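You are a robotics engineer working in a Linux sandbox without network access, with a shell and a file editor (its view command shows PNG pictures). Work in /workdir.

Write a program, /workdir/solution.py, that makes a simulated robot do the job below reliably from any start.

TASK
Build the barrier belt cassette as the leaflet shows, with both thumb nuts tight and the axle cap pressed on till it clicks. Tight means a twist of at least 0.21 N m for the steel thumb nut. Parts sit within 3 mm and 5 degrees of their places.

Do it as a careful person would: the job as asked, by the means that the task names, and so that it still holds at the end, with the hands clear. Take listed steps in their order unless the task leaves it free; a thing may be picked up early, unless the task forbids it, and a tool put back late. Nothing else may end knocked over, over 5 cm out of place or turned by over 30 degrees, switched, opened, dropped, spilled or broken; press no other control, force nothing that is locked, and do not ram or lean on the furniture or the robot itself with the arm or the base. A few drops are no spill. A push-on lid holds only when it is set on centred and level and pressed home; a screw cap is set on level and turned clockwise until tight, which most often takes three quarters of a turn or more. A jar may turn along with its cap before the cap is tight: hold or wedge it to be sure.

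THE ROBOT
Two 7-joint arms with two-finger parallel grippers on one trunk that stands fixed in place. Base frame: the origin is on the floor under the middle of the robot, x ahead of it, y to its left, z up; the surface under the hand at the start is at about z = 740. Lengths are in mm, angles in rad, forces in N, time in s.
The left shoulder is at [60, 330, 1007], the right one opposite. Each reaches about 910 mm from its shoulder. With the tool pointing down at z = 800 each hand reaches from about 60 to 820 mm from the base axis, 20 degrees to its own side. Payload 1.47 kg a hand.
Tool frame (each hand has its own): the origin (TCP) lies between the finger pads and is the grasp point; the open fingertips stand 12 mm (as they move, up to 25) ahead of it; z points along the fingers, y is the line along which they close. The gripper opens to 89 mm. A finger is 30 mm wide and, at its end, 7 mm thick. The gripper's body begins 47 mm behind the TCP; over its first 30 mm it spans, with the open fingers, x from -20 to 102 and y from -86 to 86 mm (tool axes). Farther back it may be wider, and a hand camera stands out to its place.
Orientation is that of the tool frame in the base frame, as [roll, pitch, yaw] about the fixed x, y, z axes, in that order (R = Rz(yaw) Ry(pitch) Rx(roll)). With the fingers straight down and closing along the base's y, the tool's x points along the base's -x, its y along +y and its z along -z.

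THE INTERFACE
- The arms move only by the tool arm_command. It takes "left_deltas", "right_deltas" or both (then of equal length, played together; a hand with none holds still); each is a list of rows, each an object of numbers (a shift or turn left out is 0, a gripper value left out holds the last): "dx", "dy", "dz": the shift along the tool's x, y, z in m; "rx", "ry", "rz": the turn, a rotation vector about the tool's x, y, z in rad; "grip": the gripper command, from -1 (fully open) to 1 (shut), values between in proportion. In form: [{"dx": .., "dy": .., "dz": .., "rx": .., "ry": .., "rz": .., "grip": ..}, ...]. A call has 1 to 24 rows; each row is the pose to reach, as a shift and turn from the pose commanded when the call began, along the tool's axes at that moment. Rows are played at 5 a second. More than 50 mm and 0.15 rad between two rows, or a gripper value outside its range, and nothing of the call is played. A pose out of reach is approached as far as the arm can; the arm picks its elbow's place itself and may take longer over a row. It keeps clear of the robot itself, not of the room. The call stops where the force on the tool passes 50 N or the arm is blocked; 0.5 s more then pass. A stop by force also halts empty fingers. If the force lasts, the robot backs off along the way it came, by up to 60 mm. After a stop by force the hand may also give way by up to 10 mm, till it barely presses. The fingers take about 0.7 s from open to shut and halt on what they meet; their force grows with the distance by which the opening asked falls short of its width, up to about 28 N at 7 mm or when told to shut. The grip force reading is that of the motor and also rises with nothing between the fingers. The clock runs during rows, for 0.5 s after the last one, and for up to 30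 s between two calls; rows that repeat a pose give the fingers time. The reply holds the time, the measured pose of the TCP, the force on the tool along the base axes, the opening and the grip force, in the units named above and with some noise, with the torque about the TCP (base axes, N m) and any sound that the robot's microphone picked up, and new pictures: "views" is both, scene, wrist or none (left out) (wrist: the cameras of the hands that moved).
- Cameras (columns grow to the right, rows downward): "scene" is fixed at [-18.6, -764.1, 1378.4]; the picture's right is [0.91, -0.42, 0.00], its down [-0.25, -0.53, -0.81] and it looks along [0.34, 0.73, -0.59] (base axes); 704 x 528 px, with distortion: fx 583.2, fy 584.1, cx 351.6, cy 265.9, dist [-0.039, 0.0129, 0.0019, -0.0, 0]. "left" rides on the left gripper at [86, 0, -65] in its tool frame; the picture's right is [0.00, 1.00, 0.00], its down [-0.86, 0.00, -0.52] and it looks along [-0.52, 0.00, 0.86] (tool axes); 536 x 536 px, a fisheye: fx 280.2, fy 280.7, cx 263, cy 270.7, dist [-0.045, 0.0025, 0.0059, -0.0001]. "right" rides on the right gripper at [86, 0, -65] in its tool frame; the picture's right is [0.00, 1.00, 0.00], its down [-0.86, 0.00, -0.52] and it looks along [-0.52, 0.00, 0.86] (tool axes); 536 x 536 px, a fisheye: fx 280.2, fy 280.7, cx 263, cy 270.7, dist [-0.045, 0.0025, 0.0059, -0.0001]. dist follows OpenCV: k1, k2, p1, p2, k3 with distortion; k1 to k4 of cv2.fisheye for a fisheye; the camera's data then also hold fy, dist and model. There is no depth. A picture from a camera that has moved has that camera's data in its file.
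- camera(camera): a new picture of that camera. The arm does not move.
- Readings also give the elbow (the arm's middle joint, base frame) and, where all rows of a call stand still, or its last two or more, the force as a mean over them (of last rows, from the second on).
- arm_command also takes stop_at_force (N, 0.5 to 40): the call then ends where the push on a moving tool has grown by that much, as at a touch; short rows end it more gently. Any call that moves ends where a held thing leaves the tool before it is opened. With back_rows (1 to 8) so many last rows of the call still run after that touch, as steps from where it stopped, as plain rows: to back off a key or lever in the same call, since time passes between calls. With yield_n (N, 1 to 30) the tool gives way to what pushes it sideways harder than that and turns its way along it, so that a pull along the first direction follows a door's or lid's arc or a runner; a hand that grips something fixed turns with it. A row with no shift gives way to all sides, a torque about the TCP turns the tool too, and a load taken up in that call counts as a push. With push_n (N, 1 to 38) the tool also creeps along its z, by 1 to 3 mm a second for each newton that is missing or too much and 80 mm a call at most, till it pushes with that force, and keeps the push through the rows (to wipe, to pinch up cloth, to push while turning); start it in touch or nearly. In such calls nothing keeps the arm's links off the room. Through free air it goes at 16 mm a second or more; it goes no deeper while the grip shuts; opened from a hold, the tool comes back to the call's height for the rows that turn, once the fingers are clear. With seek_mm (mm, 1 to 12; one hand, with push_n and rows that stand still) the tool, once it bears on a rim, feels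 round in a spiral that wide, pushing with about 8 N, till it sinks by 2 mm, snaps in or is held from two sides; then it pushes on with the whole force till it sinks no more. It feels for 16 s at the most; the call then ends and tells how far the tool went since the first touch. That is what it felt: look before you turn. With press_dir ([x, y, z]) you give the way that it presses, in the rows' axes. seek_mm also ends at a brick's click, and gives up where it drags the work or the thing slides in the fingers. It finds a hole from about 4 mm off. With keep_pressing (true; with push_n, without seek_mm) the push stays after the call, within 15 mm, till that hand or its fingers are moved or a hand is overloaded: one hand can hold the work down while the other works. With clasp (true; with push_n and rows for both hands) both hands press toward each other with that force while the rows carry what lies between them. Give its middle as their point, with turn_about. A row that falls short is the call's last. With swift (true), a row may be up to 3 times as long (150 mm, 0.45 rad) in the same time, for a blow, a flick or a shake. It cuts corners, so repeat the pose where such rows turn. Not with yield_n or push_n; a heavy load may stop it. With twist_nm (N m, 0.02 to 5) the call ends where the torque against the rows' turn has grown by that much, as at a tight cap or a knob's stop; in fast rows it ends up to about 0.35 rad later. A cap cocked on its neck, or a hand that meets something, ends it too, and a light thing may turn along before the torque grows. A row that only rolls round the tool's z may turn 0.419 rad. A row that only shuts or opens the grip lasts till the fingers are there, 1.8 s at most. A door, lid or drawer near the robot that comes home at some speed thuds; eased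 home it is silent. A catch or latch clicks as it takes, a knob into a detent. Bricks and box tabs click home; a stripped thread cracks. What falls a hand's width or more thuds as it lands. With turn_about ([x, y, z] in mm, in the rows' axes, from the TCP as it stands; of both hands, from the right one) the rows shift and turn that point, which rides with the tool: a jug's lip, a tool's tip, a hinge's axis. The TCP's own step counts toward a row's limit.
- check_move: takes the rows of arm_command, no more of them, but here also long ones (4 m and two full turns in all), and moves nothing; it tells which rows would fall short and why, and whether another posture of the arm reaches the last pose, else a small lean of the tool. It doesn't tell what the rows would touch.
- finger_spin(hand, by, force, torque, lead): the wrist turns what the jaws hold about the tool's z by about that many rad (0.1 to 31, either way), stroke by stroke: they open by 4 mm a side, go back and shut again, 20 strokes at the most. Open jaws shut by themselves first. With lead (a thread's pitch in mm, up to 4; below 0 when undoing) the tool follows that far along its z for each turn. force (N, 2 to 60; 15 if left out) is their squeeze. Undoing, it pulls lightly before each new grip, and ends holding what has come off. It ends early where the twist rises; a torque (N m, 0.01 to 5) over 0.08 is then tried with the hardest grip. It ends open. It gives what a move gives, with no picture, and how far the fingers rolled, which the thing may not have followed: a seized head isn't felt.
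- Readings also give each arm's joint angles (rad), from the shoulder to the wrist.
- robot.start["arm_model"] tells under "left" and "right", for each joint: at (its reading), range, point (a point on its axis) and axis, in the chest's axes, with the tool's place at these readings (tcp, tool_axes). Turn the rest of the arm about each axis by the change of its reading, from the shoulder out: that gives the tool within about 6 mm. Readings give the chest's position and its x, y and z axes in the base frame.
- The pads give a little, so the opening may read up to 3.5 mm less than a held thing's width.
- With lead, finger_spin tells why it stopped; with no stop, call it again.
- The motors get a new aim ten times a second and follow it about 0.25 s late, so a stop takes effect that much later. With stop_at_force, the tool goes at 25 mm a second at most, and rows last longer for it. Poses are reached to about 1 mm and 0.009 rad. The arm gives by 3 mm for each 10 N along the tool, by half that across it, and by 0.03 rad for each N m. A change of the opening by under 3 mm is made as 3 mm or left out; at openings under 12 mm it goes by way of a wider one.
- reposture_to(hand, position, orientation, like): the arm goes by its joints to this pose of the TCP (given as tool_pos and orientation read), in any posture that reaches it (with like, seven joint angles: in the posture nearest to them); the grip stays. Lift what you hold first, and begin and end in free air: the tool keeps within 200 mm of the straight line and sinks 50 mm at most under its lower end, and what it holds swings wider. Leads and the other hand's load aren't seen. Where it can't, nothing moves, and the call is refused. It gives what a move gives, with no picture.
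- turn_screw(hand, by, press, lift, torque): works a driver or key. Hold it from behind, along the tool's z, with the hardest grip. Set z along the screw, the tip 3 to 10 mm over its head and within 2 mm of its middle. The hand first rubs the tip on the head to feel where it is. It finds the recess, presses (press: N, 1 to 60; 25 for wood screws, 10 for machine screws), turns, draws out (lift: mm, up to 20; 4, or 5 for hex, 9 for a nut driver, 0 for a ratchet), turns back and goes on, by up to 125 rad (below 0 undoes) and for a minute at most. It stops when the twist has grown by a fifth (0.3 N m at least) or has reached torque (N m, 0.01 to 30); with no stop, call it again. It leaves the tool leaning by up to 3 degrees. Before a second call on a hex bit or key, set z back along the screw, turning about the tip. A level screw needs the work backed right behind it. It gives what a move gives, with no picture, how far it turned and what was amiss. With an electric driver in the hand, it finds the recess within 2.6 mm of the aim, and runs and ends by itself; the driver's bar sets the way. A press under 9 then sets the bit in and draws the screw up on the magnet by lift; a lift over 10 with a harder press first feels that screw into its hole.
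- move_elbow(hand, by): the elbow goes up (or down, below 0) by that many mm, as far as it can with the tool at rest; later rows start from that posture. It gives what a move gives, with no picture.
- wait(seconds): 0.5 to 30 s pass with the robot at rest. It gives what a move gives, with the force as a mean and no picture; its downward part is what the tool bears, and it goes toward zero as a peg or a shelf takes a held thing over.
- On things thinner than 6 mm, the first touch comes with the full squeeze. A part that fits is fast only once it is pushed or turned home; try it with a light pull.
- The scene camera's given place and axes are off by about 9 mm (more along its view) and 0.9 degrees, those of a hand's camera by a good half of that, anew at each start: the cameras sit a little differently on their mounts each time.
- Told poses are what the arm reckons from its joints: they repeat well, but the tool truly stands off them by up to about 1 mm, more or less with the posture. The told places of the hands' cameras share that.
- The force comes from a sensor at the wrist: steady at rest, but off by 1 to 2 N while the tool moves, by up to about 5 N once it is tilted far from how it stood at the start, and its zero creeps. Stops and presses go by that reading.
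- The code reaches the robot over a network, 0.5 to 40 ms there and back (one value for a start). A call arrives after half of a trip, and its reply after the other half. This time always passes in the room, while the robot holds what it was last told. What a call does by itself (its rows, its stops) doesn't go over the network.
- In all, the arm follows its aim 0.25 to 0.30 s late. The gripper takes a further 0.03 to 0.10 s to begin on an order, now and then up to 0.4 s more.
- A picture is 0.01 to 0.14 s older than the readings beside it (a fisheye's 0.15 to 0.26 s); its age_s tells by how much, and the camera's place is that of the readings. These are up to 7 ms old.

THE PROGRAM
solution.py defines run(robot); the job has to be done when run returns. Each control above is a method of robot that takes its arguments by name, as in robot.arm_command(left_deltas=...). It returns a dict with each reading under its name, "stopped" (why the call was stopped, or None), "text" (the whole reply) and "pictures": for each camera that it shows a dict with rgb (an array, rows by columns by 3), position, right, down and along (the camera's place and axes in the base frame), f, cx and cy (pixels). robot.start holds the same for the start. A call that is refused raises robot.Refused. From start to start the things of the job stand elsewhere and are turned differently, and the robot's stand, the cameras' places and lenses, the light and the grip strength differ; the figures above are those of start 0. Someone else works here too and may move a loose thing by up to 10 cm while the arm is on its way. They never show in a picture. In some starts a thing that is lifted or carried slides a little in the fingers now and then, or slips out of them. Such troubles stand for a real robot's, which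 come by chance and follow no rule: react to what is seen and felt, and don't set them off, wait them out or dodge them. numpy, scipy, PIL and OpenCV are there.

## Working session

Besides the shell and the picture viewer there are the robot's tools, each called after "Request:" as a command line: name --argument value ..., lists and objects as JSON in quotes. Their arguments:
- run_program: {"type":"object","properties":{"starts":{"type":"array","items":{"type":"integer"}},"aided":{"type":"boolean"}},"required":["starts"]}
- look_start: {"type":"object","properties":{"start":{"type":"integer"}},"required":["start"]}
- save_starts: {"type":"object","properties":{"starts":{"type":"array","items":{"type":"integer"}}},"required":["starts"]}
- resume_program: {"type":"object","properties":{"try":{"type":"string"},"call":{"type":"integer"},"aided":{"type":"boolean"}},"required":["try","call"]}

Start 0 reads:
time_s: 0.0
left_tool_pos: [487.1, 364.0, 1069.2]
left_orientation: [-3.14, 0.0, 3.14]
left_contact_force: [0.0, 0.0, 0.0]
left_torque: [0.0, 0.0, 0.0]
left_finger_gap: 88.8
left_grasp_force: 0.1
left_joint angles: [-1.916, -1.093, 1.037, 1.845, 0.934, 1.888, 2.283]
left_elbow: [186.1, 112.0, 1166.0]
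right_tool_pos: [462.6, -14.2, 996.9]
right_orientation: [3.14, 0.0, -3.138]
right_contact_force: [0.0, 0.0, 0.0]
right_torque: [0.0, 0.0, 0.0]
right_finger_gap: 88.8
right_grasp_force: 0.0
right_joint angles: [0.361, 0.127, 0.321, 1.81, -0.042, 1.211, -2.449]
right_elbow: [135.0, -284.1, 1290.9]
chest position: [-0.0, 0.1, 1007.0]
chest axes: [[1.0, 0.0004, 0.0], [-0.0004, 1.0, 0.0], [0.0, 0.0, 1.0]]
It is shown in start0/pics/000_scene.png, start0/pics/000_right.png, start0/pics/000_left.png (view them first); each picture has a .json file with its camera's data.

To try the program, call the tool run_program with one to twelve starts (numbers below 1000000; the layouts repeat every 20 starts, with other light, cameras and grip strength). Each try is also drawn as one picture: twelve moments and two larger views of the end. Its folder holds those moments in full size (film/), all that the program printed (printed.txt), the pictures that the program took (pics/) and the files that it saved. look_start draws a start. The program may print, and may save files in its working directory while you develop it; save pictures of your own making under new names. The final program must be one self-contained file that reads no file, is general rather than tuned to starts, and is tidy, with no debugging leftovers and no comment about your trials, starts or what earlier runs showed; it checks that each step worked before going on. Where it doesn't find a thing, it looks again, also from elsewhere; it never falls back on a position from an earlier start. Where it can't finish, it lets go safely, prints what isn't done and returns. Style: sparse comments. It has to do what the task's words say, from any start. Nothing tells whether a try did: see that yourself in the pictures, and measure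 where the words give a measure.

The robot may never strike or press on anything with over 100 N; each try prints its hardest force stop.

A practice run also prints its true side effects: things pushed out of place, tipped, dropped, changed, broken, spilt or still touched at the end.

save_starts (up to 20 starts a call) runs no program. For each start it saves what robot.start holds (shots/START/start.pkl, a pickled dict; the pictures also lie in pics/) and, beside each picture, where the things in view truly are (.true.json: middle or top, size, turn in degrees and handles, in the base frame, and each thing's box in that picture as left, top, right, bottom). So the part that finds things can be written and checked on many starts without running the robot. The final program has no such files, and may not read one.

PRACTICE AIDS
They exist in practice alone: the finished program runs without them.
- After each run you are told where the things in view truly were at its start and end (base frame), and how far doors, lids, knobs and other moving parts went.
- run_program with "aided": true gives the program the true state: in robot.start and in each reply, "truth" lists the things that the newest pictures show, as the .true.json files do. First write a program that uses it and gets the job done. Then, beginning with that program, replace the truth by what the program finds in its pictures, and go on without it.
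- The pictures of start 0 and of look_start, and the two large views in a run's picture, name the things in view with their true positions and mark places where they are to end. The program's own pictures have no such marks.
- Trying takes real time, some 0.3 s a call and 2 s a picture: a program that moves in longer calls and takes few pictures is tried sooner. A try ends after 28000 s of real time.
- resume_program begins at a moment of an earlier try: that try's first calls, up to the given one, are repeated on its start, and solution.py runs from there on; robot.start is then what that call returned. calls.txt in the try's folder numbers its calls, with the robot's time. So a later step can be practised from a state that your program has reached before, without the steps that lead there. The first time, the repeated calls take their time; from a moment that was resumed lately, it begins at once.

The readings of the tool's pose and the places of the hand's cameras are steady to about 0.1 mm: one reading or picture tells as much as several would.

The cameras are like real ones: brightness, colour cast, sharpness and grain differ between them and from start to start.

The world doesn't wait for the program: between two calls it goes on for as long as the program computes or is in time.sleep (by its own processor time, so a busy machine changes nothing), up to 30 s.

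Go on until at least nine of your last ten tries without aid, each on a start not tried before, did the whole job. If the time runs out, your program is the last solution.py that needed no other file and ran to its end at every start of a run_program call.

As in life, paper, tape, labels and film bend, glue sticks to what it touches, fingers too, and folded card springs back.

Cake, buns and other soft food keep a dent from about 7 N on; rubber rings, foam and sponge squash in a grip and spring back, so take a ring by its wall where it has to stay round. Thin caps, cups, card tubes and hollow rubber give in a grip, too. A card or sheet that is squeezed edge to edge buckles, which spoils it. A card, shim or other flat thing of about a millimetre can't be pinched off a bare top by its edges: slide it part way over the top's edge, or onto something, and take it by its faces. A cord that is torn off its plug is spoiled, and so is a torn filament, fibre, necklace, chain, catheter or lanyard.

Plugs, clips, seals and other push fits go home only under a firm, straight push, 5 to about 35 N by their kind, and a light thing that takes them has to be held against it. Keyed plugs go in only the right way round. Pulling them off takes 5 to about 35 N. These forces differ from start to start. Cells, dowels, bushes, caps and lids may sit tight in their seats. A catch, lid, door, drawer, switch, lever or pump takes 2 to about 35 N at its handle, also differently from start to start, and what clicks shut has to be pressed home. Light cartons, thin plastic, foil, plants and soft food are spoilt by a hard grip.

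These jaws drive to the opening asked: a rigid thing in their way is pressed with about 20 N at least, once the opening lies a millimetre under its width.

```bash
cd /workdir; ls -laR . | head -50; cat start0/pics/*.json; nproc; free -g; python3 -V
```

```text
.:
total 16
drwxr-xr-x  4 agent agent 4096 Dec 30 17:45 .
drwxr-xr-x 22 root  root  4096 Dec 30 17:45 ..
drwxr-xr-x  2 agent agent 4096 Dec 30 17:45 pics
drwxr-xr-x  3 agent agent 4096 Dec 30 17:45 start0

./pics:
total 8
drwxr-xr-x 2 agent agent 4096 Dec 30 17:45 .
drwxr-xr-x 4 agent agent 4096 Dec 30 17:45 ..

./start0:
total 12
drwxr-xr-x 3 agent agent 4096 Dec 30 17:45 .
drwxr-xr-x 4 agent agent 4096 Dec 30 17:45 ..
drwxr-xr-x 2 agent agent 4096 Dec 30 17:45 pics

./start0/pics:
total 1416
drwxr-xr-x 2 agent agent   4096 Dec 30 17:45 .
drwxr-xr-x 3 agent agent   4096 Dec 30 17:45 ..
-rw-r--r-- 1 agent agent    271 Jan  1  1970 000_left.json
-rw-r--r-- 1 agent agent 393723 Jan  1  1970 000_left.png
-rw-r--r-- 1 agent agent    269 Jan  1  1970 000_right.json
-rw-r--r-- 1 agent agent 444846 Jan  1  1970 000_right.png
-rw-r--r-- 1 agent agent    272 Jan  1  1970 000_scene.json
-rw-r--r-- 1 agent agent 584292 Jan  1  1970 000_scene.png
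{"position": [401.4, 363.9, 1133.2], "right": [0.0034, 1.0, -0.0012], "down": [0.8552, -0.0023, 0.5183], "along": [0.5183, -0.0028, -0.8552], "f": 280.2, "cx": 263.0, "cy": 270.7, "fy": 280.7, "dist": [-0.045, 0.0025, 0.0059, -0.0001], "model": "fisheye", "age_s": 0.239}{"position": [376.2, -14.6, 1061.4], "right": [-0.0017, 1.0, 0.0016], "down": [0.8555, 0.0006, 0.5178], "along": [0.5178, 0.0022, -0.8555], "f": 280.2, "cx": 263.0, "cy": 270.7, "fy": 280.7, "dist": [-0.045, 0.0025, 0.0059, -0.0001], "model": "fisheye", "age_s": 0.181}{"position": [-18.6, -764.1, 1378.4], "right": [0.9074, -0.4203, 0.0], "down": [-0.2469, -0.5332, -0.8092], "along": [0.3401, 0.7342, -0.5876], "f": 583.2, "cx": 351.6, "cy": 265.9, "fy": 584.1, "dist": [-0.039, 0.0129, 0.0019, -0.0, 0], "model": "radial", "age_s": 0.027}2
               total        used        free      shared  buff/cache   available
Mem:               3           0           3           0           0           3
Swap:              0           0           0
Python 3.13.15
```

View /workdir/start0/pics/000_scene.png

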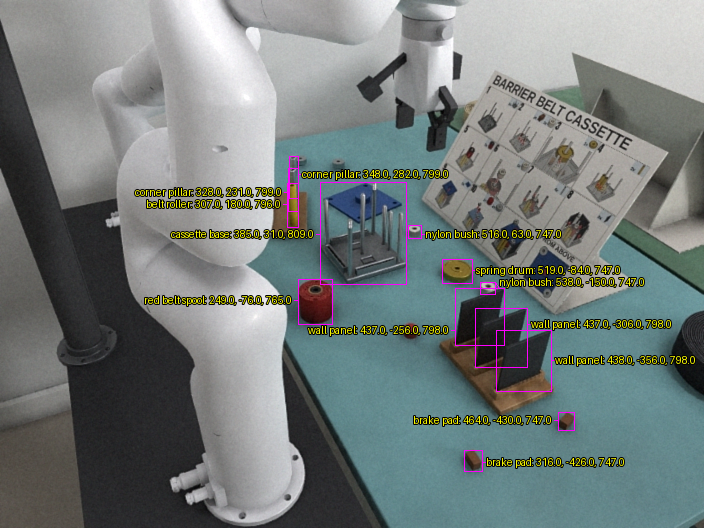

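View /workdir/start0/pics/000_right.png

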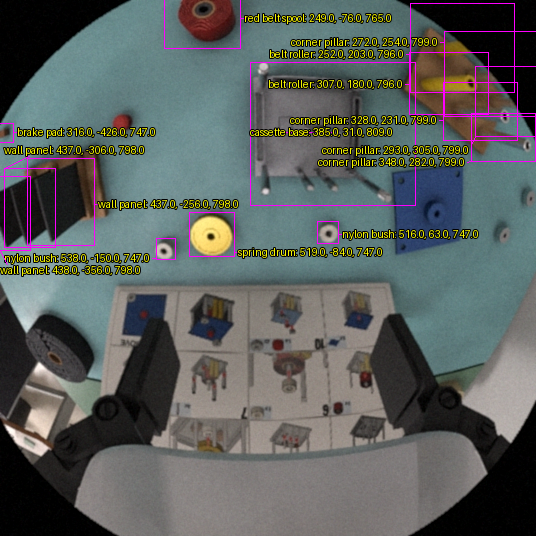

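View /workdir/start0/pics/000_left.png

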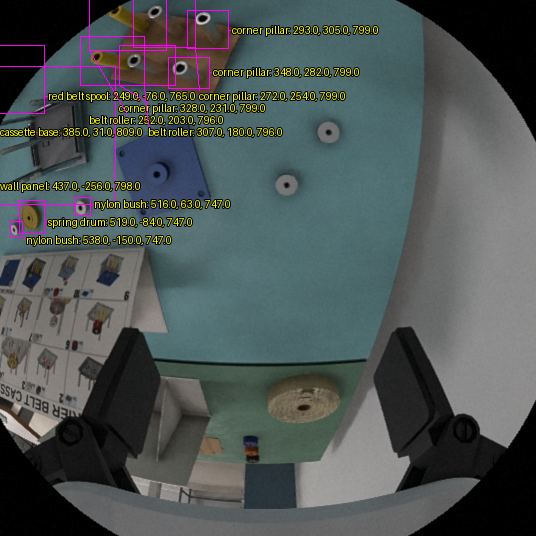

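Request:
save_starts --starts '[0,1,2,3,4,5,6,7,8,9,10,11,12,13,14,15,16,17,18,19]'

```text
shots/0: start.pkl, pics/000_scene.true.json, pics/000_right.true.json, pics/000_left.true.json
shots/1: start.pkl, pics/000_scene.true.json, pics/000_right.true.json, pics/000_left.true.json
shots/2: start.pkl, pics/000_scene.true.json, pics/000_right.true.json, pics/000_left.true.json
shots/3: start.pkl, pics/000_scene.true.json, pics/000_right.true.json, pics/000_left.true.json
shots/4: start.pkl, pics/000_scene.true.json, pics/000_right.true.json, pics/000_left.true.json
shots/5: start.pkl, pics/000_scene.true.json, pics/000_right.true.json, pics/000_left.true.json
shots/6: start.pkl, pics/000_scene.true.json, pics/000_right.true.json, pics/000_left.true.json
shots/7: start.pkl, pics/000_scene.true.json, pics/000_right.true.json, pics/000_left.true.json
shots/8: start.pkl, pics/000_scene.true.json, pics/000_right.true.json, pics/000_left.true.json
shots/9: start.pkl, pics/000_scene.true.json, pics/000_right.true.json, pics/000_left.true.json
shots/10: start.pkl, pics/000_scene.true.json, pics/000_right.true.json, pics/000_left.true.json
shots/11: start.pkl, pics/000_scene.true.json, pics/000_right.true.json, pics/000_left.true.json
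shots/12: start.pkl, pics/000_scene.true.json, pics/000_right.true.json, pics/000_left.true.json
shots/13: start.pkl, pics/000_scene.true.json, pics/000_right.true.json, pics/000_left.true.json
shots/14: start.pkl, pics/000_scene.true.json, pics/000_right.true.json, pics/000_left.true.json
shots/15: start.pkl, pics/000_scene.true.json, pics/000_right.true.json, pics/000_left.true.json
shots/16: start.pkl, pics/000_scene.true.json, pics/000_right.true.json, pics/000_left.true.json
shots/17: start.pkl, pics/000_scene.true.json, pics/000_right.true.json, pics/000_left.true.json
shots/18: start.pkl, pics/000_scene.true.json, pics/000_right.true.json, pics/000_left.true.json
shots/19: start.pkl, pics/000_scene.true.json, pics/000_right.true.json, pics/000_left.true.json
```

```bash
cd /workdir; for c in scene right left; do echo $c; cat shots/0/pics/000_$c.true.json; echo; done; python3 -c "
import pickle
s=pickle.load(open('shots/0/start.pkl','rb'))
for k,v in s.items():
    if k=='pictures':
        for c,p in v.items(): print(c,{a:(b.shape if hasattr(b,'shape') and a=='rgb' else b) for a,b in p.items()})
    else: print(k,v)
"; pip list 2>/dev/null
```

```text
scene
{"time_s": 0.0, "things": [{"name": "cassette base", "centre": [385.0, 31.0, 809.0], "size": [120.0, 120.0, 138.0], "yaw": 91.0, "tilt": 0, "foot_top_z": [740.0, 878.0], "box": [320, 182, 406, 284]}, {"name": "nylon bush", "centre": [538.0, -150.0, 747.0], "size": [24.0, 23.0, 14.0], "yaw": 128.0, "tilt": 0, "foot_top_z": [740.0, 754.0], "box": [480, 282, 495, 294]}, {"name": "nylon bush", "centre": [516.0, 63.0, 747.0], "size": [24.0, 23.0, 14.0], "yaw": 29.0, "tilt": 0, "foot_top_z": [740.0, 754.0], "box": [408, 225, 421, 238]}, {"name": "spring drum", "centre": [519.0, -84.0, 747.0], "size": [54.0, 53.0, 14.0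], "yaw": 174.0, "tilt": 0, "foot_top_z": [740.0, 754.0], "box": [442, 259, 472, 283]}, {"name": "red belt spool", "centre": [249.0, -76.0, 765.0], "size": [56.0, 55.0, 50.0], "yaw": -55.0, "tilt": 0, "foot_top_z": [740.0, 790.0], "box": [298, 279, 332, 324]}, {"name": "brake pad", "centre": [316.0, -426.0, 747.0], "size": [12.0, 20.0, 14.0], "yaw": 177.0, "tilt": 0, "foot_top_z": [740.0, 753.0], "box": [464, 450, 482, 471]}, {"name": "brake pad", "centre": [464.0, -430.0, 747.0], "size": [12.0, 20.0, 14.0], "yaw": -71.0, "tilt": 0, "foot_top_z": [740.0, 753.0], "box": [558, 412, 574, 430]}, {"name": "corner pillar", "centre": [293.0, 305.0, 799.0], "size": [16.0, 15.0, 94.0], "yaw": -112.0, "tilt": 0, "foot_top_z": [752.0, 845.0]}, {"name": "corner pillar", "centre": [272.0, 254.0, 799.0], "size": [16.0, 15.0, 94.0], "yaw": -112.0, "tilt": 0, "foot_top_z": [752.0, 845.0]}, {"name": "corner pillar", "centre": [348.0, 282.0, 799.0], "size": [16.0, 15.0, 94.0], "yaw": -112.0, "tilt": 0, "foot_top_z": [752.0, 845.0], "box": [289, 156, 298, 198]}, {"name": "corner pillar", "centre": [328.0, 231.0, 799.0], "size": [16.0, 15.0, 94.0], "yaw": -112.0, "tilt": 0, "foot_top_z": [752.0, 845.0], "box": [288, 168, 298, 211]}, {"name": "belt roller", "centre": [252.0, 203.0, 796.0], "size": [17.0, 16.0, 88.0], "yaw": -112.0, "tilt": 0, "foot_top_z": [752.0, 840.0]}, {"name": "belt roller", "centre": [307.0, 180.0, 796.0], "size": [17.0, 16.0, 88.0], "yaw": -112.0, "tilt": 0, "foot_top_z": [752.0, 840.0], "box": [287, 183, 298, 227]}, {"name": "wall panel", "centre": [437.0, -256.0, 798.0], "size": [74.0, 4.0, 92.0], "yaw": 1.0, "tilt": 0, "foot_top_z": [752.0, 844.0], "box": [455, 288, 504, 345]}, {"name": "wall panel", "centre": [437.0, -306.0, 798.0], "size": [74.0, 4.0, 92.0], "yaw":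 1.0, "tilt": 0, "foot_top_z": [752.0, 844.0], "box": [475, 308, 527, 367]}, {"name": "wall panel", "centre": [438.0, -356.0, 798.0], "size": [74.0, 4.0, 92.0], "yaw": 1.0, "tilt": 0, "foot_top_z": [752.0, 844.0], "box": [496, 330, 551, 391]}]}
right
{"time_s": 0.0, "things": [{"name": "cassette base", "centre": [385.0, 31.0, 809.0], "size": [120.0, 120.0, 138.0], "yaw": 91.0, "tilt": 0, "foot_top_z": [740.0, 878.0], "box": [250, 62, 415, 205]}, {"name": "nylon bush", "centre": [538.0, -150.0, 747.0], "size": [24.0, 23.0, 14.0], "yaw": 128.0, "tilt": 0, "foot_top_z": [740.0, 754.0], "box": [156, 238, 175, 259]}, {"name": "nylon bush", "centre": [516.0, 63.0, 747.0], "size": [24.0, 23.0, 14.0], "yaw": 29.0, "tilt": 0, "foot_top_z": [740.0, 754.0], "box": [317, 221, 338, 243]}, {"name": "spring drum", "centre": [519.0, -84.0, 747.0], "size": [54.0, 53.0, 14.0], "yaw": 174.0, "tilt": 0, "foot_top_z": [740.0, 754.0], "box": [189, 212, 234, 256]}, {"name": "red belt spool", "centre": [249.0, -76.0, 765.0], "size": [56.0, 55.0, 50.0], "yaw": -55.0, "tilt": 0, "foot_top_z": [740.0, 790.0], "box": [164, -14, 240, 48]}, {"name": "brake pad", "centre": [316.0, -426.0, 747.0], "size": [12.0, 20.0, 14.0], "yaw": 177.0, "tilt": 0, "foot_top_z": [740.0, 753.0], "box": [-6, 123, 13, 142]}, {"name": "brake pad", "centre": [464.0, -430.0, 747.0], "size": [12.0, 20.0, 14.0], "yaw": -71.0, "tilt": 0, "foot_top_z": [740.0, 753.0]}, {"name": "corner pillar", "centre": [293.0, 305.0, 799.0], "size": [16.0, 15.0, 94.0], "yaw": -112.0, "tilt": 0, "foot_top_z": [752.0, 845.0], "box": [475, 66, 547, 136]}, {"name": "corner pillar", "centre": [272.0, 254.0, 799.0], "size": [16.0, 15.0, 94.0], "yaw": -112.0, "tilt": 0, "foot_top_z": [752.0, 845.0], "box": [444, 31, 539, 116]}, {"name": "corner pillar",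 "centre": [348.0, 282.0, 799.0], "size": [16.0, 15.0, 94.0], "yaw": -112.0, "tilt": 0, "foot_top_z": [752.0, 845.0], "box": [471, 113, 535, 161]}, {"name": "corner pillar", "centre": [328.0, 231.0, 799.0], "size": [16.0, 15.0, 94.0], "yaw": -112.0, "tilt": 0, "foot_top_z": [752.0, 845.0], "box": [443, 82, 517, 140]}, {"name": "belt roller", "centre": [252.0, 203.0, 796.0], "size": [17.0, 16.0, 88.0], "yaw": -112.0, "tilt": 0, "foot_top_z": [752.0, 840.0], "box": [410, 3, 514, 92]}, {"name": "belt roller", "centre": [307.0, 180.0, 796.0], "size": [17.0, 16.0, 88.0], "yaw": -112.0, "tilt": 0, "foot_top_z": [752.0, 840.0], "box": [409, 52, 488, 114]}, {"name": "wall panel", "centre": [437.0, -256.0, 798.0], "size": [74.0, 4.0, 92.0], "yaw": 1.0, "tilt": 0, "foot_top_z": [752.0, 844.0], "box": [27, 158, 94, 245]}, {"name": "wall panel", "centre": [437.0, -306.0, 798.0], "size": [74.0, 4.0, 92.0], "yaw": 1.0, "tilt": 0, "foot_top_z": [752.0, 844.0], "box": [4, 168, 55, 247]}, {"name": "wall panel", "centre": [438.0, -356.0, 798.0], "size": [74.0, 4.0, 92.0], "yaw": 1.0, "tilt": 0, "foot_top_z": [752.0, 844.0], "box": [-15, 176, 30, 250]}]}
left
{"time_s": 0.0, "things": [{"name": "cassette base", "centre": [385.0, 31.0, 809.0], "size": [120.0, 120.0, 138.0], "yaw": 91.0, "tilt": 0, "foot_top_z": [740.0, 878.0], "box": [-35, 66, 115, 204]}, {"name": "nylon bush", "centre": [538.0, -150.0, 747.0], "size": [24.0, 23.0, 14.0], "yaw": 128.0, "tilt": 0, "foot_top_z": [740.0, 754.0], "box": [10, 221, 22, 236]}, {"name": "nylon bush", "centre": [516.0, 63.0, 747.0], "size": [24.0, 23.0, 14.0], "yaw": 29.0, "tilt": 0, "foot_top_z": [740.0, 754.0], "box": [75, 197, 90, 215]}, {"name": "spring drum", "centre": [519.0, -84.0, 747.0], "size": [54.0, 53.0, 14.0], "yaw": 174.0, "tilt": 0,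 "foot_top_z": [740.0, 754.0], "box": [19, 200, 44, 233]}, {"name": "red belt spool", "centre": [249.0, -76.0, 765.0], "size": [56.0, 55.0, 50.0], "yaw": -55.0, "tilt": 0, "foot_top_z": [740.0, 790.0], "box": [-14, 45, 44, 113]}, {"name": "brake pad", "centre": [316.0, -426.0, 747.0], "size": [12.0, 20.0, 14.0], "yaw": 177.0, "tilt": 0, "foot_top_z": [740.0, 753.0]}, {"name": "brake pad", "centre": [464.0, -430.0, 747.0], "size": [12.0, 20.0, 14.0], "yaw": -71.0, "tilt": 0, "foot_top_z": [740.0, 753.0]}, {"name": "corner pillar", "centre": [293.0, 305.0, 799.0], "size": [16.0, 15.0, 94.0], "yaw": -112.0, "tilt": 0, "foot_top_z": [752.0, 845.0], "box": [187, 10, 228, 48]}, {"name": "corner pillar", "centre": [272.0, 254.0, 799.0], "size": [16.0, 15.0, 94.0], "yaw": -112.0, "tilt": 0, "foot_top_z": [752.0, 845.0], "box": [133, -2, 195, 47]}, {"name": "corner pillar", "centre": [348.0, 282.0, 799.0], "size": [16.0, 15.0, 94.0], "yaw": -112.0, "tilt": 0, "foot_top_z": [752.0, 845.0], "box": [168, 57, 209, 88]}, {"name": "corner pillar", "centre": [328.0, 231.0, 799.0], "size": [16.0, 15.0, 94.0], "yaw": -112.0, "tilt": 0, "foot_top_z": [752.0, 845.0], "box": [119, 45, 175, 85]}, {"name": "belt roller", "centre": [252.0, 203.0, 796.0], "size": [17.0, 16.0, 88.0], "yaw": -112.0, "tilt": 0, "foot_top_z": [752.0, 840.0], "box": [89, -9, 166, 50]}, {"name": "belt roller", "centre": [307.0, 180.0, 796.0], "size": [17.0, 16.0, 88.0], "yaw": -112.0, "tilt": 0, "foot_top_z": [752.0, 840.0], "box": [80, 36, 144, 85]}, {"name": "wall panel", "centre": [437.0, -256.0, 798.0], "size": [74.0, 4.0, 92.0], "yaw": 1.0, "tilt": 0, "foot_top_z": [752.0, 844.0], "box": [-39, 171, -13, 222]}, {"name": "wall panel", "centre": [437.0, -306.0, 798.0], "size": [74.0, 4.0, 92.0], "yaw": 1.0, "tilt":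 0, "foot_top_z": [752.0, 844.0]}, {"name": "wall panel", "centre": [438.0, -356.0, 798.0], "size": [74.0, 4.0, 92.0], "yaw": 1.0, "tilt": 0, "foot_top_z": [752.0, 844.0]}]}
stopped None
text time_s: 0.0
left_tool_pos: [487.1, 364.0, 1069.2]
left_orientation: [-3.14, 0.0, 3.14]
left_contact_force: [0.0, 0.0, 0.0]
left_torque: [0.0, 0.0, 0.0]
left_finger_gap: 88.8
left_grasp_force: 0.1
left_joint angles: [-1.916, -1.093, 1.037, 1.845, 0.934, 1.888, 2.283]
left_elbow: [186.1, 112.0, 1166.0]
right_tool_pos: [462.6, -14.2, 996.9]
right_orientation: [3.14, 0.0, -3.138]
right_contact_force: [0.0, 0.0, 0.0]
right_torque: [0.0, 0.0, 0.0]
right_finger_gap: 88.8
right_grasp_force: 0.0
right_joint angles: [0.361, 0.127, 0.321, 1.81, -0.042, 1.211, -2.449]
right_elbow: [135.0, -284.1, 1290.9]
chest position: [-0.0, 0.1, 1007.0]
chest axes: [[1.0, 0.0004, 0.0], [-0.0004, 1.0, 0.0], [0.0, 0.0, 1.0]]
time_s 0.0
left_tool_pos [487.1, 364.0, 1069.2]
left_orientation [-3.14, 0.0, 3.14]
left_contact_force [0.0, 0.0, 0.0]
left_torque [0.0, 0.0, 0.0]
left_finger_gap 88.8
left_grasp_force 0.1
left_joint angles [-1.916, -1.093, 1.037, 1.845, 0.934, 1.888, 2.283]
left_elbow [186.1, 112.0, 1166.0]
right_tool_pos [462.6, -14.2, 996.9]
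right_orientation [3.14, 0.0, -3.138]
right_contact_force [0.0, 0.0, 0.0]
right_torque [0.0, 0.0, 0.0]
right_finger_gap 88.8
right_grasp_force 0.0
right_joint angles [0.361, 0.127, 0.321, 1.81, -0.042, 1.211, -2.449]
right_elbow [135.0, -284.1, 1290.9]
chest position [-0.0, 0.1, 1007.0]
chest axes [[1.0, 0.0004, 0.0], [-0.0004, 1.0, 0.0], [0.0, 0.0, 1.0]]
scene {'position': array([ -18.6, -764.1, 1378.4]), 'right': array([ 0.9074, -0.4203,  0.    ]), 'down': array([-0.2469, -0.5332, -0.8092]), 'along': array([ 0.3401,  0.7342, -0.5876]), 'f': 583.2, 'cx': 351.6, 'cy': 265.9, 'fy': 584.1, 'dist': array([-0.039 ,  0.0129,  0.0019, -0.    ,  0.    ]), 'model': 'radial', 'age_s': 0.027, 'rgb': (528, 704, 3)}
right {'position': array([ 376.2,  -14.6, 1061.4]), 'right': array([-0.0017,  1.    ,  0.0016]), 'down': array([8.555e-01, 6.000e-04, 5.178e-01]), 'along': array([ 0.5178,  0.0022, -0.8555]), 'f': 280.2, 'cx': 263.0, 'cy': 270.7, 'fy': 280.7, 'dist': array([-0.045 ,  0.0025,  0.0059, -0.0001]), 'model': 'fisheye', 'age_s': 0.181, 'rgb': (536, 536, 3)}
left {'position': array([ 401.4,  363.9, 1133.2]), 'right': array([ 0.0034,  1.    , -0.0012]), 'down': array([ 0.8552, -0.0023,  0.5183]), 'along': array([ 0.5183, -0.0028, -0.8552]), 'f': 280.2, 'cx': 263.0, 'cy': 270.7, 'fy': 280.7, 'dist': array([-0.045 ,  0.0025,  0.0059, -0.0001]), 'model': 'fisheye', 'age_s': 0.239, 'rgb': (536, 536, 3)}
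arm_model {'left': {'at': [-1.9162, -1.09188, 1.0362, 1.84394, 0.93445, 1.88757, 2.28237], 'range': [[-3.05433, 3.05433], [-2.02458, 2.05949], [-3.05433, 3.05433], [-0.05236, 3.15905], [-3.05433, 3.05433], [-1.65806, 3.10669], [-3.05433, 3.05433]], 'point': [[60.0, 330.0, 0.0], [60.0, 330.0, 0.0], [148.0, 85.3, 135.0], [186.4, 112.2, 158.8], [437.1, 306.7, 309.1], [437.1, 306.7, 309.1], [486.9, 364.0, 212.1]], 'axis': [[0.0, 0.0, -1.0], [-0.941, -0.3385, 0.0], [-0.3004, 0.8351, -0.4608], [-0.6136, 0.2007, 0.7637], [-0.6221, -0.7185, -0.311], [-0.7558, 0.6548, -0.0012], [-0.0006, 0.0012, 1.0]], 'slides': [False, False, False, False, False, False, False], 'tcp': [487.0, 363.8, 62.3], 'tool_axes': [[-1.0, 0.0025, -0.0006], [0.0025, 1.0, -0.0012], [0.0006, -0.0012, -1.0]]}, 'right': {'at': [0.36181, 0.12654, 0.32097, 1.81008, -0.04136, 1.21073, -2.44922], 'range': [[-3.05433, 3.05433], [-2.02458, 2.05949], [-3.05433, 3.05433], [-0.05236, 3.15905], [-3.05433, 3.05433], [-1.65806, 3.10669], [-3.05433, 3.05433]], 'point': [[60.0, -330.0, 0.0], [60.0, -330.0, 0.0], [94.6, -316.9, 290.7], [134.9, -283.9, 284.4], [404.1, -63.6, 236.5], [404.1, -63.6, 236.5], [462.5, -14.7, 139.6]], 'axis': [[0.0, 0.0, 1.0], [-0.354, 0.9352, 0.0], [0.1181, 0.0447, 0.992], [-0.6287, 0.7766, 0.0398], [0.7188, 0.5999, -0.3515], [-0.6404, 0.768, 0.0011], [0.0, 0.0015, -1.0]], 'slides': [False, False, False, False, False, False, False], 'tcp': [462.5, -14.5, -10.2], 'tool_axes': [[-1.0, -0.0026, 0.0], [-0.0026, 1.0, 0.0015], [0.0, 0.0015, -1.0]]}}
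```

```bash
cd /workdir; python3 -c "
import json,glob
for s in range(20):
    th={}
    for c in ['scene','right','left']:
        for t in json.load(open(f'shots/{s}/pics/000_{c}.true.json'))['things']:
            th[(t['name'],tuple(t['centre']))]=t
    print('---',s)
    print('; '.join(f\"{t['name']} {[int(x) for x in t['centre']]} {t['size']} {t['yaw']}\" for k,t in sorted(th.items())))
" | cut -c1-1500 | head -24; python3 -c "import cv2,scipy,numpy;print(cv2.__version__,scipy.__version__,numpy.__version__)"; ls shots/0/pics; which gcc g++ cc; python3 -c "import matplotlib" ; python3 -c "import mujoco"; python3 -c "import torch"; python3 -c "import sklearn"
```

```text
--- 0
belt roller [252, 203, 796] [17.0, 16.0, 88.0] -112.0; belt roller [307, 180, 796] [17.0, 16.0, 88.0] -112.0; brake pad [316, -426, 747] [12.0, 20.0, 14.0] 177.0; brake pad [464, -430, 747] [12.0, 20.0, 14.0] -71.0; cassette base [385, 31, 809] [120.0, 120.0, 138.0] 91.0; corner pillar [272, 254, 799] [16.0, 15.0, 94.0] -112.0; corner pillar [293, 305, 799] [16.0, 15.0, 94.0] -112.0; corner pillar [328, 231, 799] [16.0, 15.0, 94.0] -112.0; corner pillar [348, 282, 799] [16.0, 15.0, 94.0] -112.0; nylon bush [516, 63, 747] [24.0, 23.0, 14.0] 29.0; nylon bush [538, -150, 747] [24.0, 23.0, 14.0] 128.0; red belt spool [249, -76, 765] [56.0, 55.0, 50.0] -55.0; spring drum [519, -84, 747] [54.0, 53.0, 14.0] 174.0; wall panel [437, -306, 798] [74.0, 4.0, 92.0] 1.0; wall panel [437, -256, 798] [74.0, 4.0, 92.0] 1.0; wall panel [438, -356, 798] [74.0, 4.0, 92.0] 1.0
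--- 1
belt roller [243, 174, 796] [17.0, 16.0, 88.0] -104.0; belt roller [301, 159, 796] [17.0, 16.0, 88.0] -104.0; brake pad [308, -381, 747] [12.0, 20.0, 14.0] -19.0; brake pad [549, -134, 747] [12.0, 20.0, 14.0] -134.0; cassette base [504, 40, 809] [120.0, 120.0, 138.0] -166.0; corner pillar [256, 227, 799] [16.0, 15.0, 94.0] -104.0; corner pillar [270, 281, 799] [16.0, 15.0, 94.0] -104.0; corner pillar [315, 213, 799] [16.0, 15.0, 94.0] -104.0; corner pillar [328, 266, 799] [16.0, 15.0, 94.0] -104.0; nylon bush [239, -336, 747] [24.0, 23.0, 14.0] 25.0; nylon bush [509, -246, 747] [24.0, 23.0, 14.0] -115.0; red belt spool [356, 46, 765] [56.0, 55.0, 50.0] 117.0; spring drum [251, -124, 747] [54.0, 53.0, 14.0] -134.0; wall panel [378, -137, 798] [74.0, 4.0, 92.0] 7.0; wall panel [385, -187, 798] [74.0, 4.0, 92.0] 7.0; wall panel [391, -237, 798] [74.0, 4.0, 92.0] 7.0
--- 2
belt roller [236, -9, 796] [17.0, 16.0, 88.0] -94.0; belt roller [296, -12, 796] [17.0, 16.0, 88.0] -94.0; brake pad [310, -286, 747] [12.0, 20.0, 14.0] -53.0; brake pad [477, -195, 747] [12.0, 20.0, 14.0] 93.0; cassette base [343, -160, 809] [120.0, 120.0, 138.0] -63.0; corner pillar [240, 46, 799] [16.0, 15.0, 94.0] -94.0; corner pillar [243, 101, 799] [16.0, 15.0, 94.0] -94.0; corner pillar [300, 42, 799] [16.0, 15.0, 94.0] -94.0; corner pillar [303, 97, 799] [16.0, 15.0, 94.0] -94.0; nylon bush [315, -468, 747] [24.0, 23.0, 14.0] 20.0; nylon bush [337, -546, 747] [24.0, 23.0, 14.0] -72.0; red belt spool [498, -280, 765] [56.0, 55.0, 50.0] -58.0; spring drum [271, -351, 747] [54.0, 53.0, 14.0] -9.0; wall panel [439, -443, 798] [74.0, 4.0, 92.0] 14.0; wall panel [450, -491, 798] [74.0, 4.0, 92.0] 14.0; wall panel [462, -540, 798] [74.0, 4.0, 92.0] 14.0
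--- 3
belt roller [373, 105, 796] [17.0, 16.0, 88.0] -88.0; belt roller [433, 108, 796] [17.0, 16.0, 88.0] -88.0; brake pad [380, -320, 747] [12.0, 20.0, 14.0] -146.0; brake pad [482, -63, 747] [12.0, 20.0, 14.0] -2.0; cassette base [548, 37, 809] [120.0, 120.0, 138.0] -170.0; corner pillar [369, 215, 799] [16.0, 15.0, 94.0] -88.0; corner pillar [371, 160, 799] [16.0, 15.0, 94.0] -88.0; corner pillar [428, 217, 799] [16.0, 15.0, 94.0] -88.0; corner pillar [431, 162, 799] [16.0, 15.0, 94.0] -88.0; nylon bush [389, 38, 747] [24.0, 23.0, 14.0] -169.0; nylon bush [422, -40, 747] [24.0, 23.0, 14.0] -140.0; red belt spool [671, -239, 765] [56.0, 55.0, 50.0] -174.0; spring drum [400, -194, 747] [54.0, 53.0, 14.0] -57.0; wall panel [555, -300, 798] [74.0, 4.0, 92.0] 0.0; wall panel [555, -250, 798] [74.0, 4.0, 92.0] 0.0; wall panel [555, -200, 798] [74.0, 4.0, 92.0] 0.0
--- 4
belt roller [263, 157, 796] [17.0, 16.0, 88.0] -88.0; belt roller [323, 159, 796] [17.0, 16.0, 88.0] -88.0; brake pad [212, -85, 747] [12.0, 20.0, 14.0] -170.0; brake pad [261, -138, 747] [12.0, 20.0, 14.0] 16.0; cassette base [356, 41, 809] [120.0, 120.0, 138.0] -88.0; corner pillar [260, 267, 799] [16.0, 15.0, 94.0] -88.0; corner pillar [261, 212, 799] [16.0, 15.0, 94.0] -88.0; corner pillar [320, 269, 799] [16.0, 15.0, 94.0] -88.0; corner pillar [321, 214, 799] [16.0, 15.0, 94.0] -88.0; nylon bush [471, -202, 747] [24.0, 23.0, 14.0] 53.0; nylon bush [551, -28, 747] [24.0, 23.0, 14.0] -161.0; red belt spool [477, 82, 765] [56.0, 55.0, 50.0] 171.0; spring drum [368, -141, 747] [54.0, 53.0, 14.0] -120.0; wall panel [353, -300, 798] [74.0, 4.0, 92.0] 29.0; wall panel [377, -344, 798] [74.0, 4.0, 92.0] 29.0; wall panel [401, -387, 798] [74.0, 4.0, 92.0] 29.0
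--- 5
belt roller [386, 143, 796] [17.0, 16.0, 88.0] -82.0; belt roller [445, 152, 796] [17.0, 16.0, 88.0] -82.0; brake pad [335, -359, 747] [12.0, 20.0, 14.0] -108.0; brake pad [640, -294, 747] [12.0, 20.0, 14.0] 15.0; cassette base [362, -212, 809] [120.0, 120.0, 138.0] 83.0; corner pillar [370, 252, 799] [16.0, 15.0, 94.0] -82.0; corner pillar [378, 198, 799] [16.0, 15.0, 94.0] -82.0; corner pillar [429, 261, 799] [16.0, 15.0, 94.0] -82.0; corner pillar [437, 206, 799] [16.0, 15.0, 94.0] -82.0; nylon bush [301, 9, 747] [24.0, 23.0, 14.0] -150.0; nylon bush [528, -132, 747] [24.0, 23.0, 14.0] -76.0; red belt spool [442, -28, 765] [56.0, 55.0, 50.0] 160.0; spring drum [570, -37, 747] [54.0, 53.0, 14.0] -104.0; wall panel [504, -252, 798] [74.0, 4.0, 92.0] 12.0; wall panel [515, -301, 798] [74.0, 4.0, 92.0] 12.0; wall panel [525, -350, 798] [74.0, 4.0, 92.0] 12.0
--- 6
belt roller [240, 132, 796] [17.0, 16.0, 88.0] -101.0; belt roller [299, 120, 796] [17.0, 16.0, 88.0] -101.0; brake pad [414, -86, 747] [12.0, 20.0, 14.0] -106.0; brake pad [422, -177, 747] [12.0, 20.0, 14.0] -157.0; cassette base [302, -49, 809] [120.0, 120.0, 138.0] 173.0; corner pillar [250, 186, 799] [16.0, 15.0, 94.0] -101.0; corner pillar [261, 240, 799] [16.0, 15.0, 94.0] -101.0; corner pillar [309, 174, 799] [16.0, 15.0, 94.0] -101.0; corner pillar [320, 228, 799] [16.0, 15.0, 94.0] -101.0; nylon bush [518, 26, 747] [24.0, 23.0, 14.0] 48.0; nylon bush [607, -410, 747] [24.0, 23.0, 14.0] 102.0; red belt spool [541, -149, 765] [56.0, 55.0, 50.0] 8.0; spring drum [357, -288, 747] [54.0, 53.0, 14.0] -10.0; wall panel [455, -400, 798] [74.0, 4.0, 92.0] 0.0; wall panel [455, -350, 798] [74.0, 4.0, 92.0] 0.0; wall panel [455, -300, 798] [74.0, 4.0, 92.0] 0.0
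--- 7
belt roller [303, 227, 796] [17.0, 16.0, 88.0] -98.0; belt roller [362, 218, 796] [17.0, 16.0, 88.0] -98.0; brake pad [521, -118, 747] [12.0, 20.0, 14.0] -32.0; brake pad [544, -40, 747] [12.0, 20.0, 14.0] 64.0; cassette base [400, 108, 809] [120.0, 120.0, 138.0] 88.0; corner pillar [310, 281, 799] [16.0, 15.0, 94.0] -98.0; corner pillar [318, 336, 799] [16.0, 15.0, 94.0] -98.0; corner pillar [370, 273, 799] [16.0, 15.0, 94.0] -98.0; corner pillar [377, 327, 799] [16.0, 15.0, 94.0] -98.0; nylon bush [455, -61, 747] [24.0, 23.0, 14.0] 130.0; nylon bush [560, 45, 747] [24.0, 23.0, 14.0] -22.0; red belt spool [573, 137, 765] [56.0, 55.0, 50.0] -130.0; spring drum [301, -126, 747] [54.0, 53.0, 14.0] -105.0; wall panel [490, -247, 798] [74.0, 4.0, 92.0] 11.0; wall panel [500, -296, 798] [74.0, 4.0, 92.0] 11.0; wall panel [510, -345, 798] [74.0, 4.0, 92.0] 11.0
--- 8
belt roller [421, 204, 796] [17.0, 16.0, 88.0] -82.0; belt roller [480, 213, 796] [17.0, 16.0, 88.0] -82.0; brake pad [343, -15, 747] [12.0, 20.0, 14.0] 159.0; brake pad [405, -221, 747] [12.0, 20.0, 14.0] -72.0; cassette base [498, 49, 809] [120.0, 120.0, 138.0] 82.0; corner pillar [406, 313, 799] [16.0, 15.0, 94.0] -82.0; corner pillar [413, 259, 799] [16.0, 15.0, 94.0] -82.0; corner pillar [465, 322, 799] [16.0, 15.0, 94.0] -82.0; corner pillar [473, 267, 799] [16.0, 15.0, 94.0] -82.0; nylon bush [364, -366, 747] [24.0, 23.0, 14.0] 142.0; nylon bush [619, -64, 747] [24.0, 23.0, 14.0] -178.0; red belt spool [570, -159, 765] [56.0, 55.0, 50.0] 111.0; spring drum [622, 63, 747] [54.0, 53.0, 14.0] -67.0; wall panel [556, -284, 798] [74.0, 4.0, 92.0] 15.0; wall panel [569, -333, 798] [74.0, 4.0, 92.0] 15.0; wall panel [582, -381, 798] [74.0, 4.0, 92.0] 15.0
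--- 9
belt roller [344, 123, 796] [17.0, 16.0, 88.0] -94.0; belt roller [404, 119, 796] [17.0, 16.0, 88.0] -94.0; brake pad [270, 35, 747] [12.0, 20.0, 14.0] -97.0; brake pad [320, -44, 747] [12.0, 20.0, 14.0] -124.0; cassette base [522, -113, 809] [120.0, 120.0, 138.0] 88.0; corner pillar [348, 178, 799] [16.0, 15.0, 94.0] -94.0; corner pillar [352, 233, 799] [16.0, 15.0, 94.0] -94.0; corner pillar [408, 174, 799] [16.0, 15.0, 94.0] -94.0; corner pillar [411, 229, 799] [16.0, 15.0, 94.0] -94.0; nylon bush [303, -447, 747] [24.0, 23.0, 14.0] 52.0; nylon bush [462, -580, 747] [24.0, 23.0, 14.0] -142.0; red belt spool [408, -297, 765] [56.0, 55.0, 50.0] 144.0; spring drum [297, -244, 747] [54.0, 53.0, 14.0] 129.0; wall panel [561, -253, 798] [74.0, 4.0, 92.0] 3.0; wall panel [563, -303, 798] [74.0, 4.0, 92.0] 3.0; wall panel [566, -353, 798] [74.0, 4.0, 92.0] 3.0
--- 10
belt roller [276, 143, 796] [17.0, 16.0, 88.0] -76.0; belt roller [334, 157, 796] [17.0, 16.0, 88.0] -76.0; brake pad [236, -286, 747] [12.0, 20.0, 14.0] 31.0; brake pad [491, -67, 747] [12.0, 20.0, 14.0] -74.0; cassette base [388, 0, 809] [120.0, 120.0, 138.0] -89.0; corner pillar [249, 249, 799] [16.0, 15.0, 94.0] -76.0; corner pillar [262, 196, 799] [16.0, 15.0, 94.0] -76.0; corner pillar [307, 264, 799] [16.0, 15.0, 94.0] -76.0; corner pillar [320, 211, 799] [16.0, 15.0, 94.0] -76.0; nylon bush [503, 3, 747] [24.0, 23.0, 14.0] -75.0; nylon bush [528, 57, 747] [24.0, 23.0, 14.0] -3.0; red belt spool [523, -148, 765] [56.0, 55.0, 50.0] -79.0; spring drum [251, 42, 747] [54.0, 53.0, 14.0] 102.0; wall panel [355, -310, 798] [74.0, 4.0, 92.0] 23.0; wall panel [374, -356, 798] [74.0, 4.0, 92.0] 23.0; wall panel [393, -402, 798] [74.0, 4.0, 92.0] 23.0
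--- 11
belt roller [380, 81, 796] [17.0, 16.0, 88.0] -73.0; belt roller [438, 98, 796] [17.0, 16.0, 88.0] -73.0; brake pad [332, -180, 747] [12.0, 20.0, 14.0] 52.0; brake pad [661, -188, 747] [12.0, 20.0, 14.0] -111.0; cassette base [469, -107, 809] [120.0, 120.0, 138.0] -150.0; corner pillar [349, 186, 799] [16.0, 15.0, 94.0] -73.0; corner pillar [365, 134, 799] [16.0, 15.0, 94.0] -73.0; corner pillar [406, 203, 799] [16.0, 15.0, 94.0] -73.0; corner pillar [422, 151, 799] [16.0, 15.0, 94.0] -73.0; nylon bush [354, -221, 747] [24.0, 23.0, 14.0] 97.0; nylon bush [455, -322, 747] [24.0, 23.0, 14.0] -128.0; red belt spool [650, -121, 765] [56.0, 55.0, 50.0] -10.0; spring drum [505, -467, 747] [54.0, 53.0, 14.0] 155.0; wall panel [567, -366, 798] [74.0, 4.0, 92.0] -9.0; wall panel [575, -316, 798] [74.0, 4.0, 92.0] -9.0; wall panel [583, -267, 798] [74.0, 4.0, 92.0] -9.0
4.12.0 1.16.1 2.3.5
000_left.json
000_left.png
000_left.true.json
000_right.json
000_right.png
000_right.true.json
000_scene.json
000_scene.png
000_scene.true.jsonwhich: no gcc in (/usr/local/sbin:/usr/local/bin:/usr/sbin:/usr/bin:/sbin:/bin)
which: no g++ in (/usr/local/sbin:/usr/local/bin:/usr/sbin:/usr/bin:/sbin:/bin)
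which: no cc in (/usr/local/sbin:/usr/local/bin:/usr/sbin:/usr/bin:/sbin:/bin)
Traceback (most recent call last):
  File "<string>", line 1, in <module>
    import matplotlib
ModuleNotFoundError: No module named 'matplotlib'
Traceback (most recent call last):
  File "<string>", line 1, in <module>
    import torch
ModuleNotFoundError: No module named 'torch'
Traceback (most recent call last):
  File "<string>", line 1, in <module>
    import sklearn
ModuleNotFoundError: No module named 'sklearn'
```

```bash
cd /workdir; mkdir -p v; python3 -c "
import pickle,cv2,numpy as np
for g in range(4):
    ims=[]
    for s in range(g*6,min(20,g*6+6)):
        p=pickle.load(open(f'shots/{s}/start.pkl','rb'))['pictures']['scene']['rgb']
        im=cv2.cvtColor(p,cv2.COLOR_RGB2BGR).copy(); cv2.putText(im,str(s),(10,30),0,1,(0,0,255),2); ims.append(im)
    while len(ims)<6: ims.append(ims[0]*0)
    cv2.imwrite(f'v/scenes{g}.png',np.vstack([np.hstack(ims[:3]),np.hstack(ims[3:])]))
"
```

```text
(no output)
```

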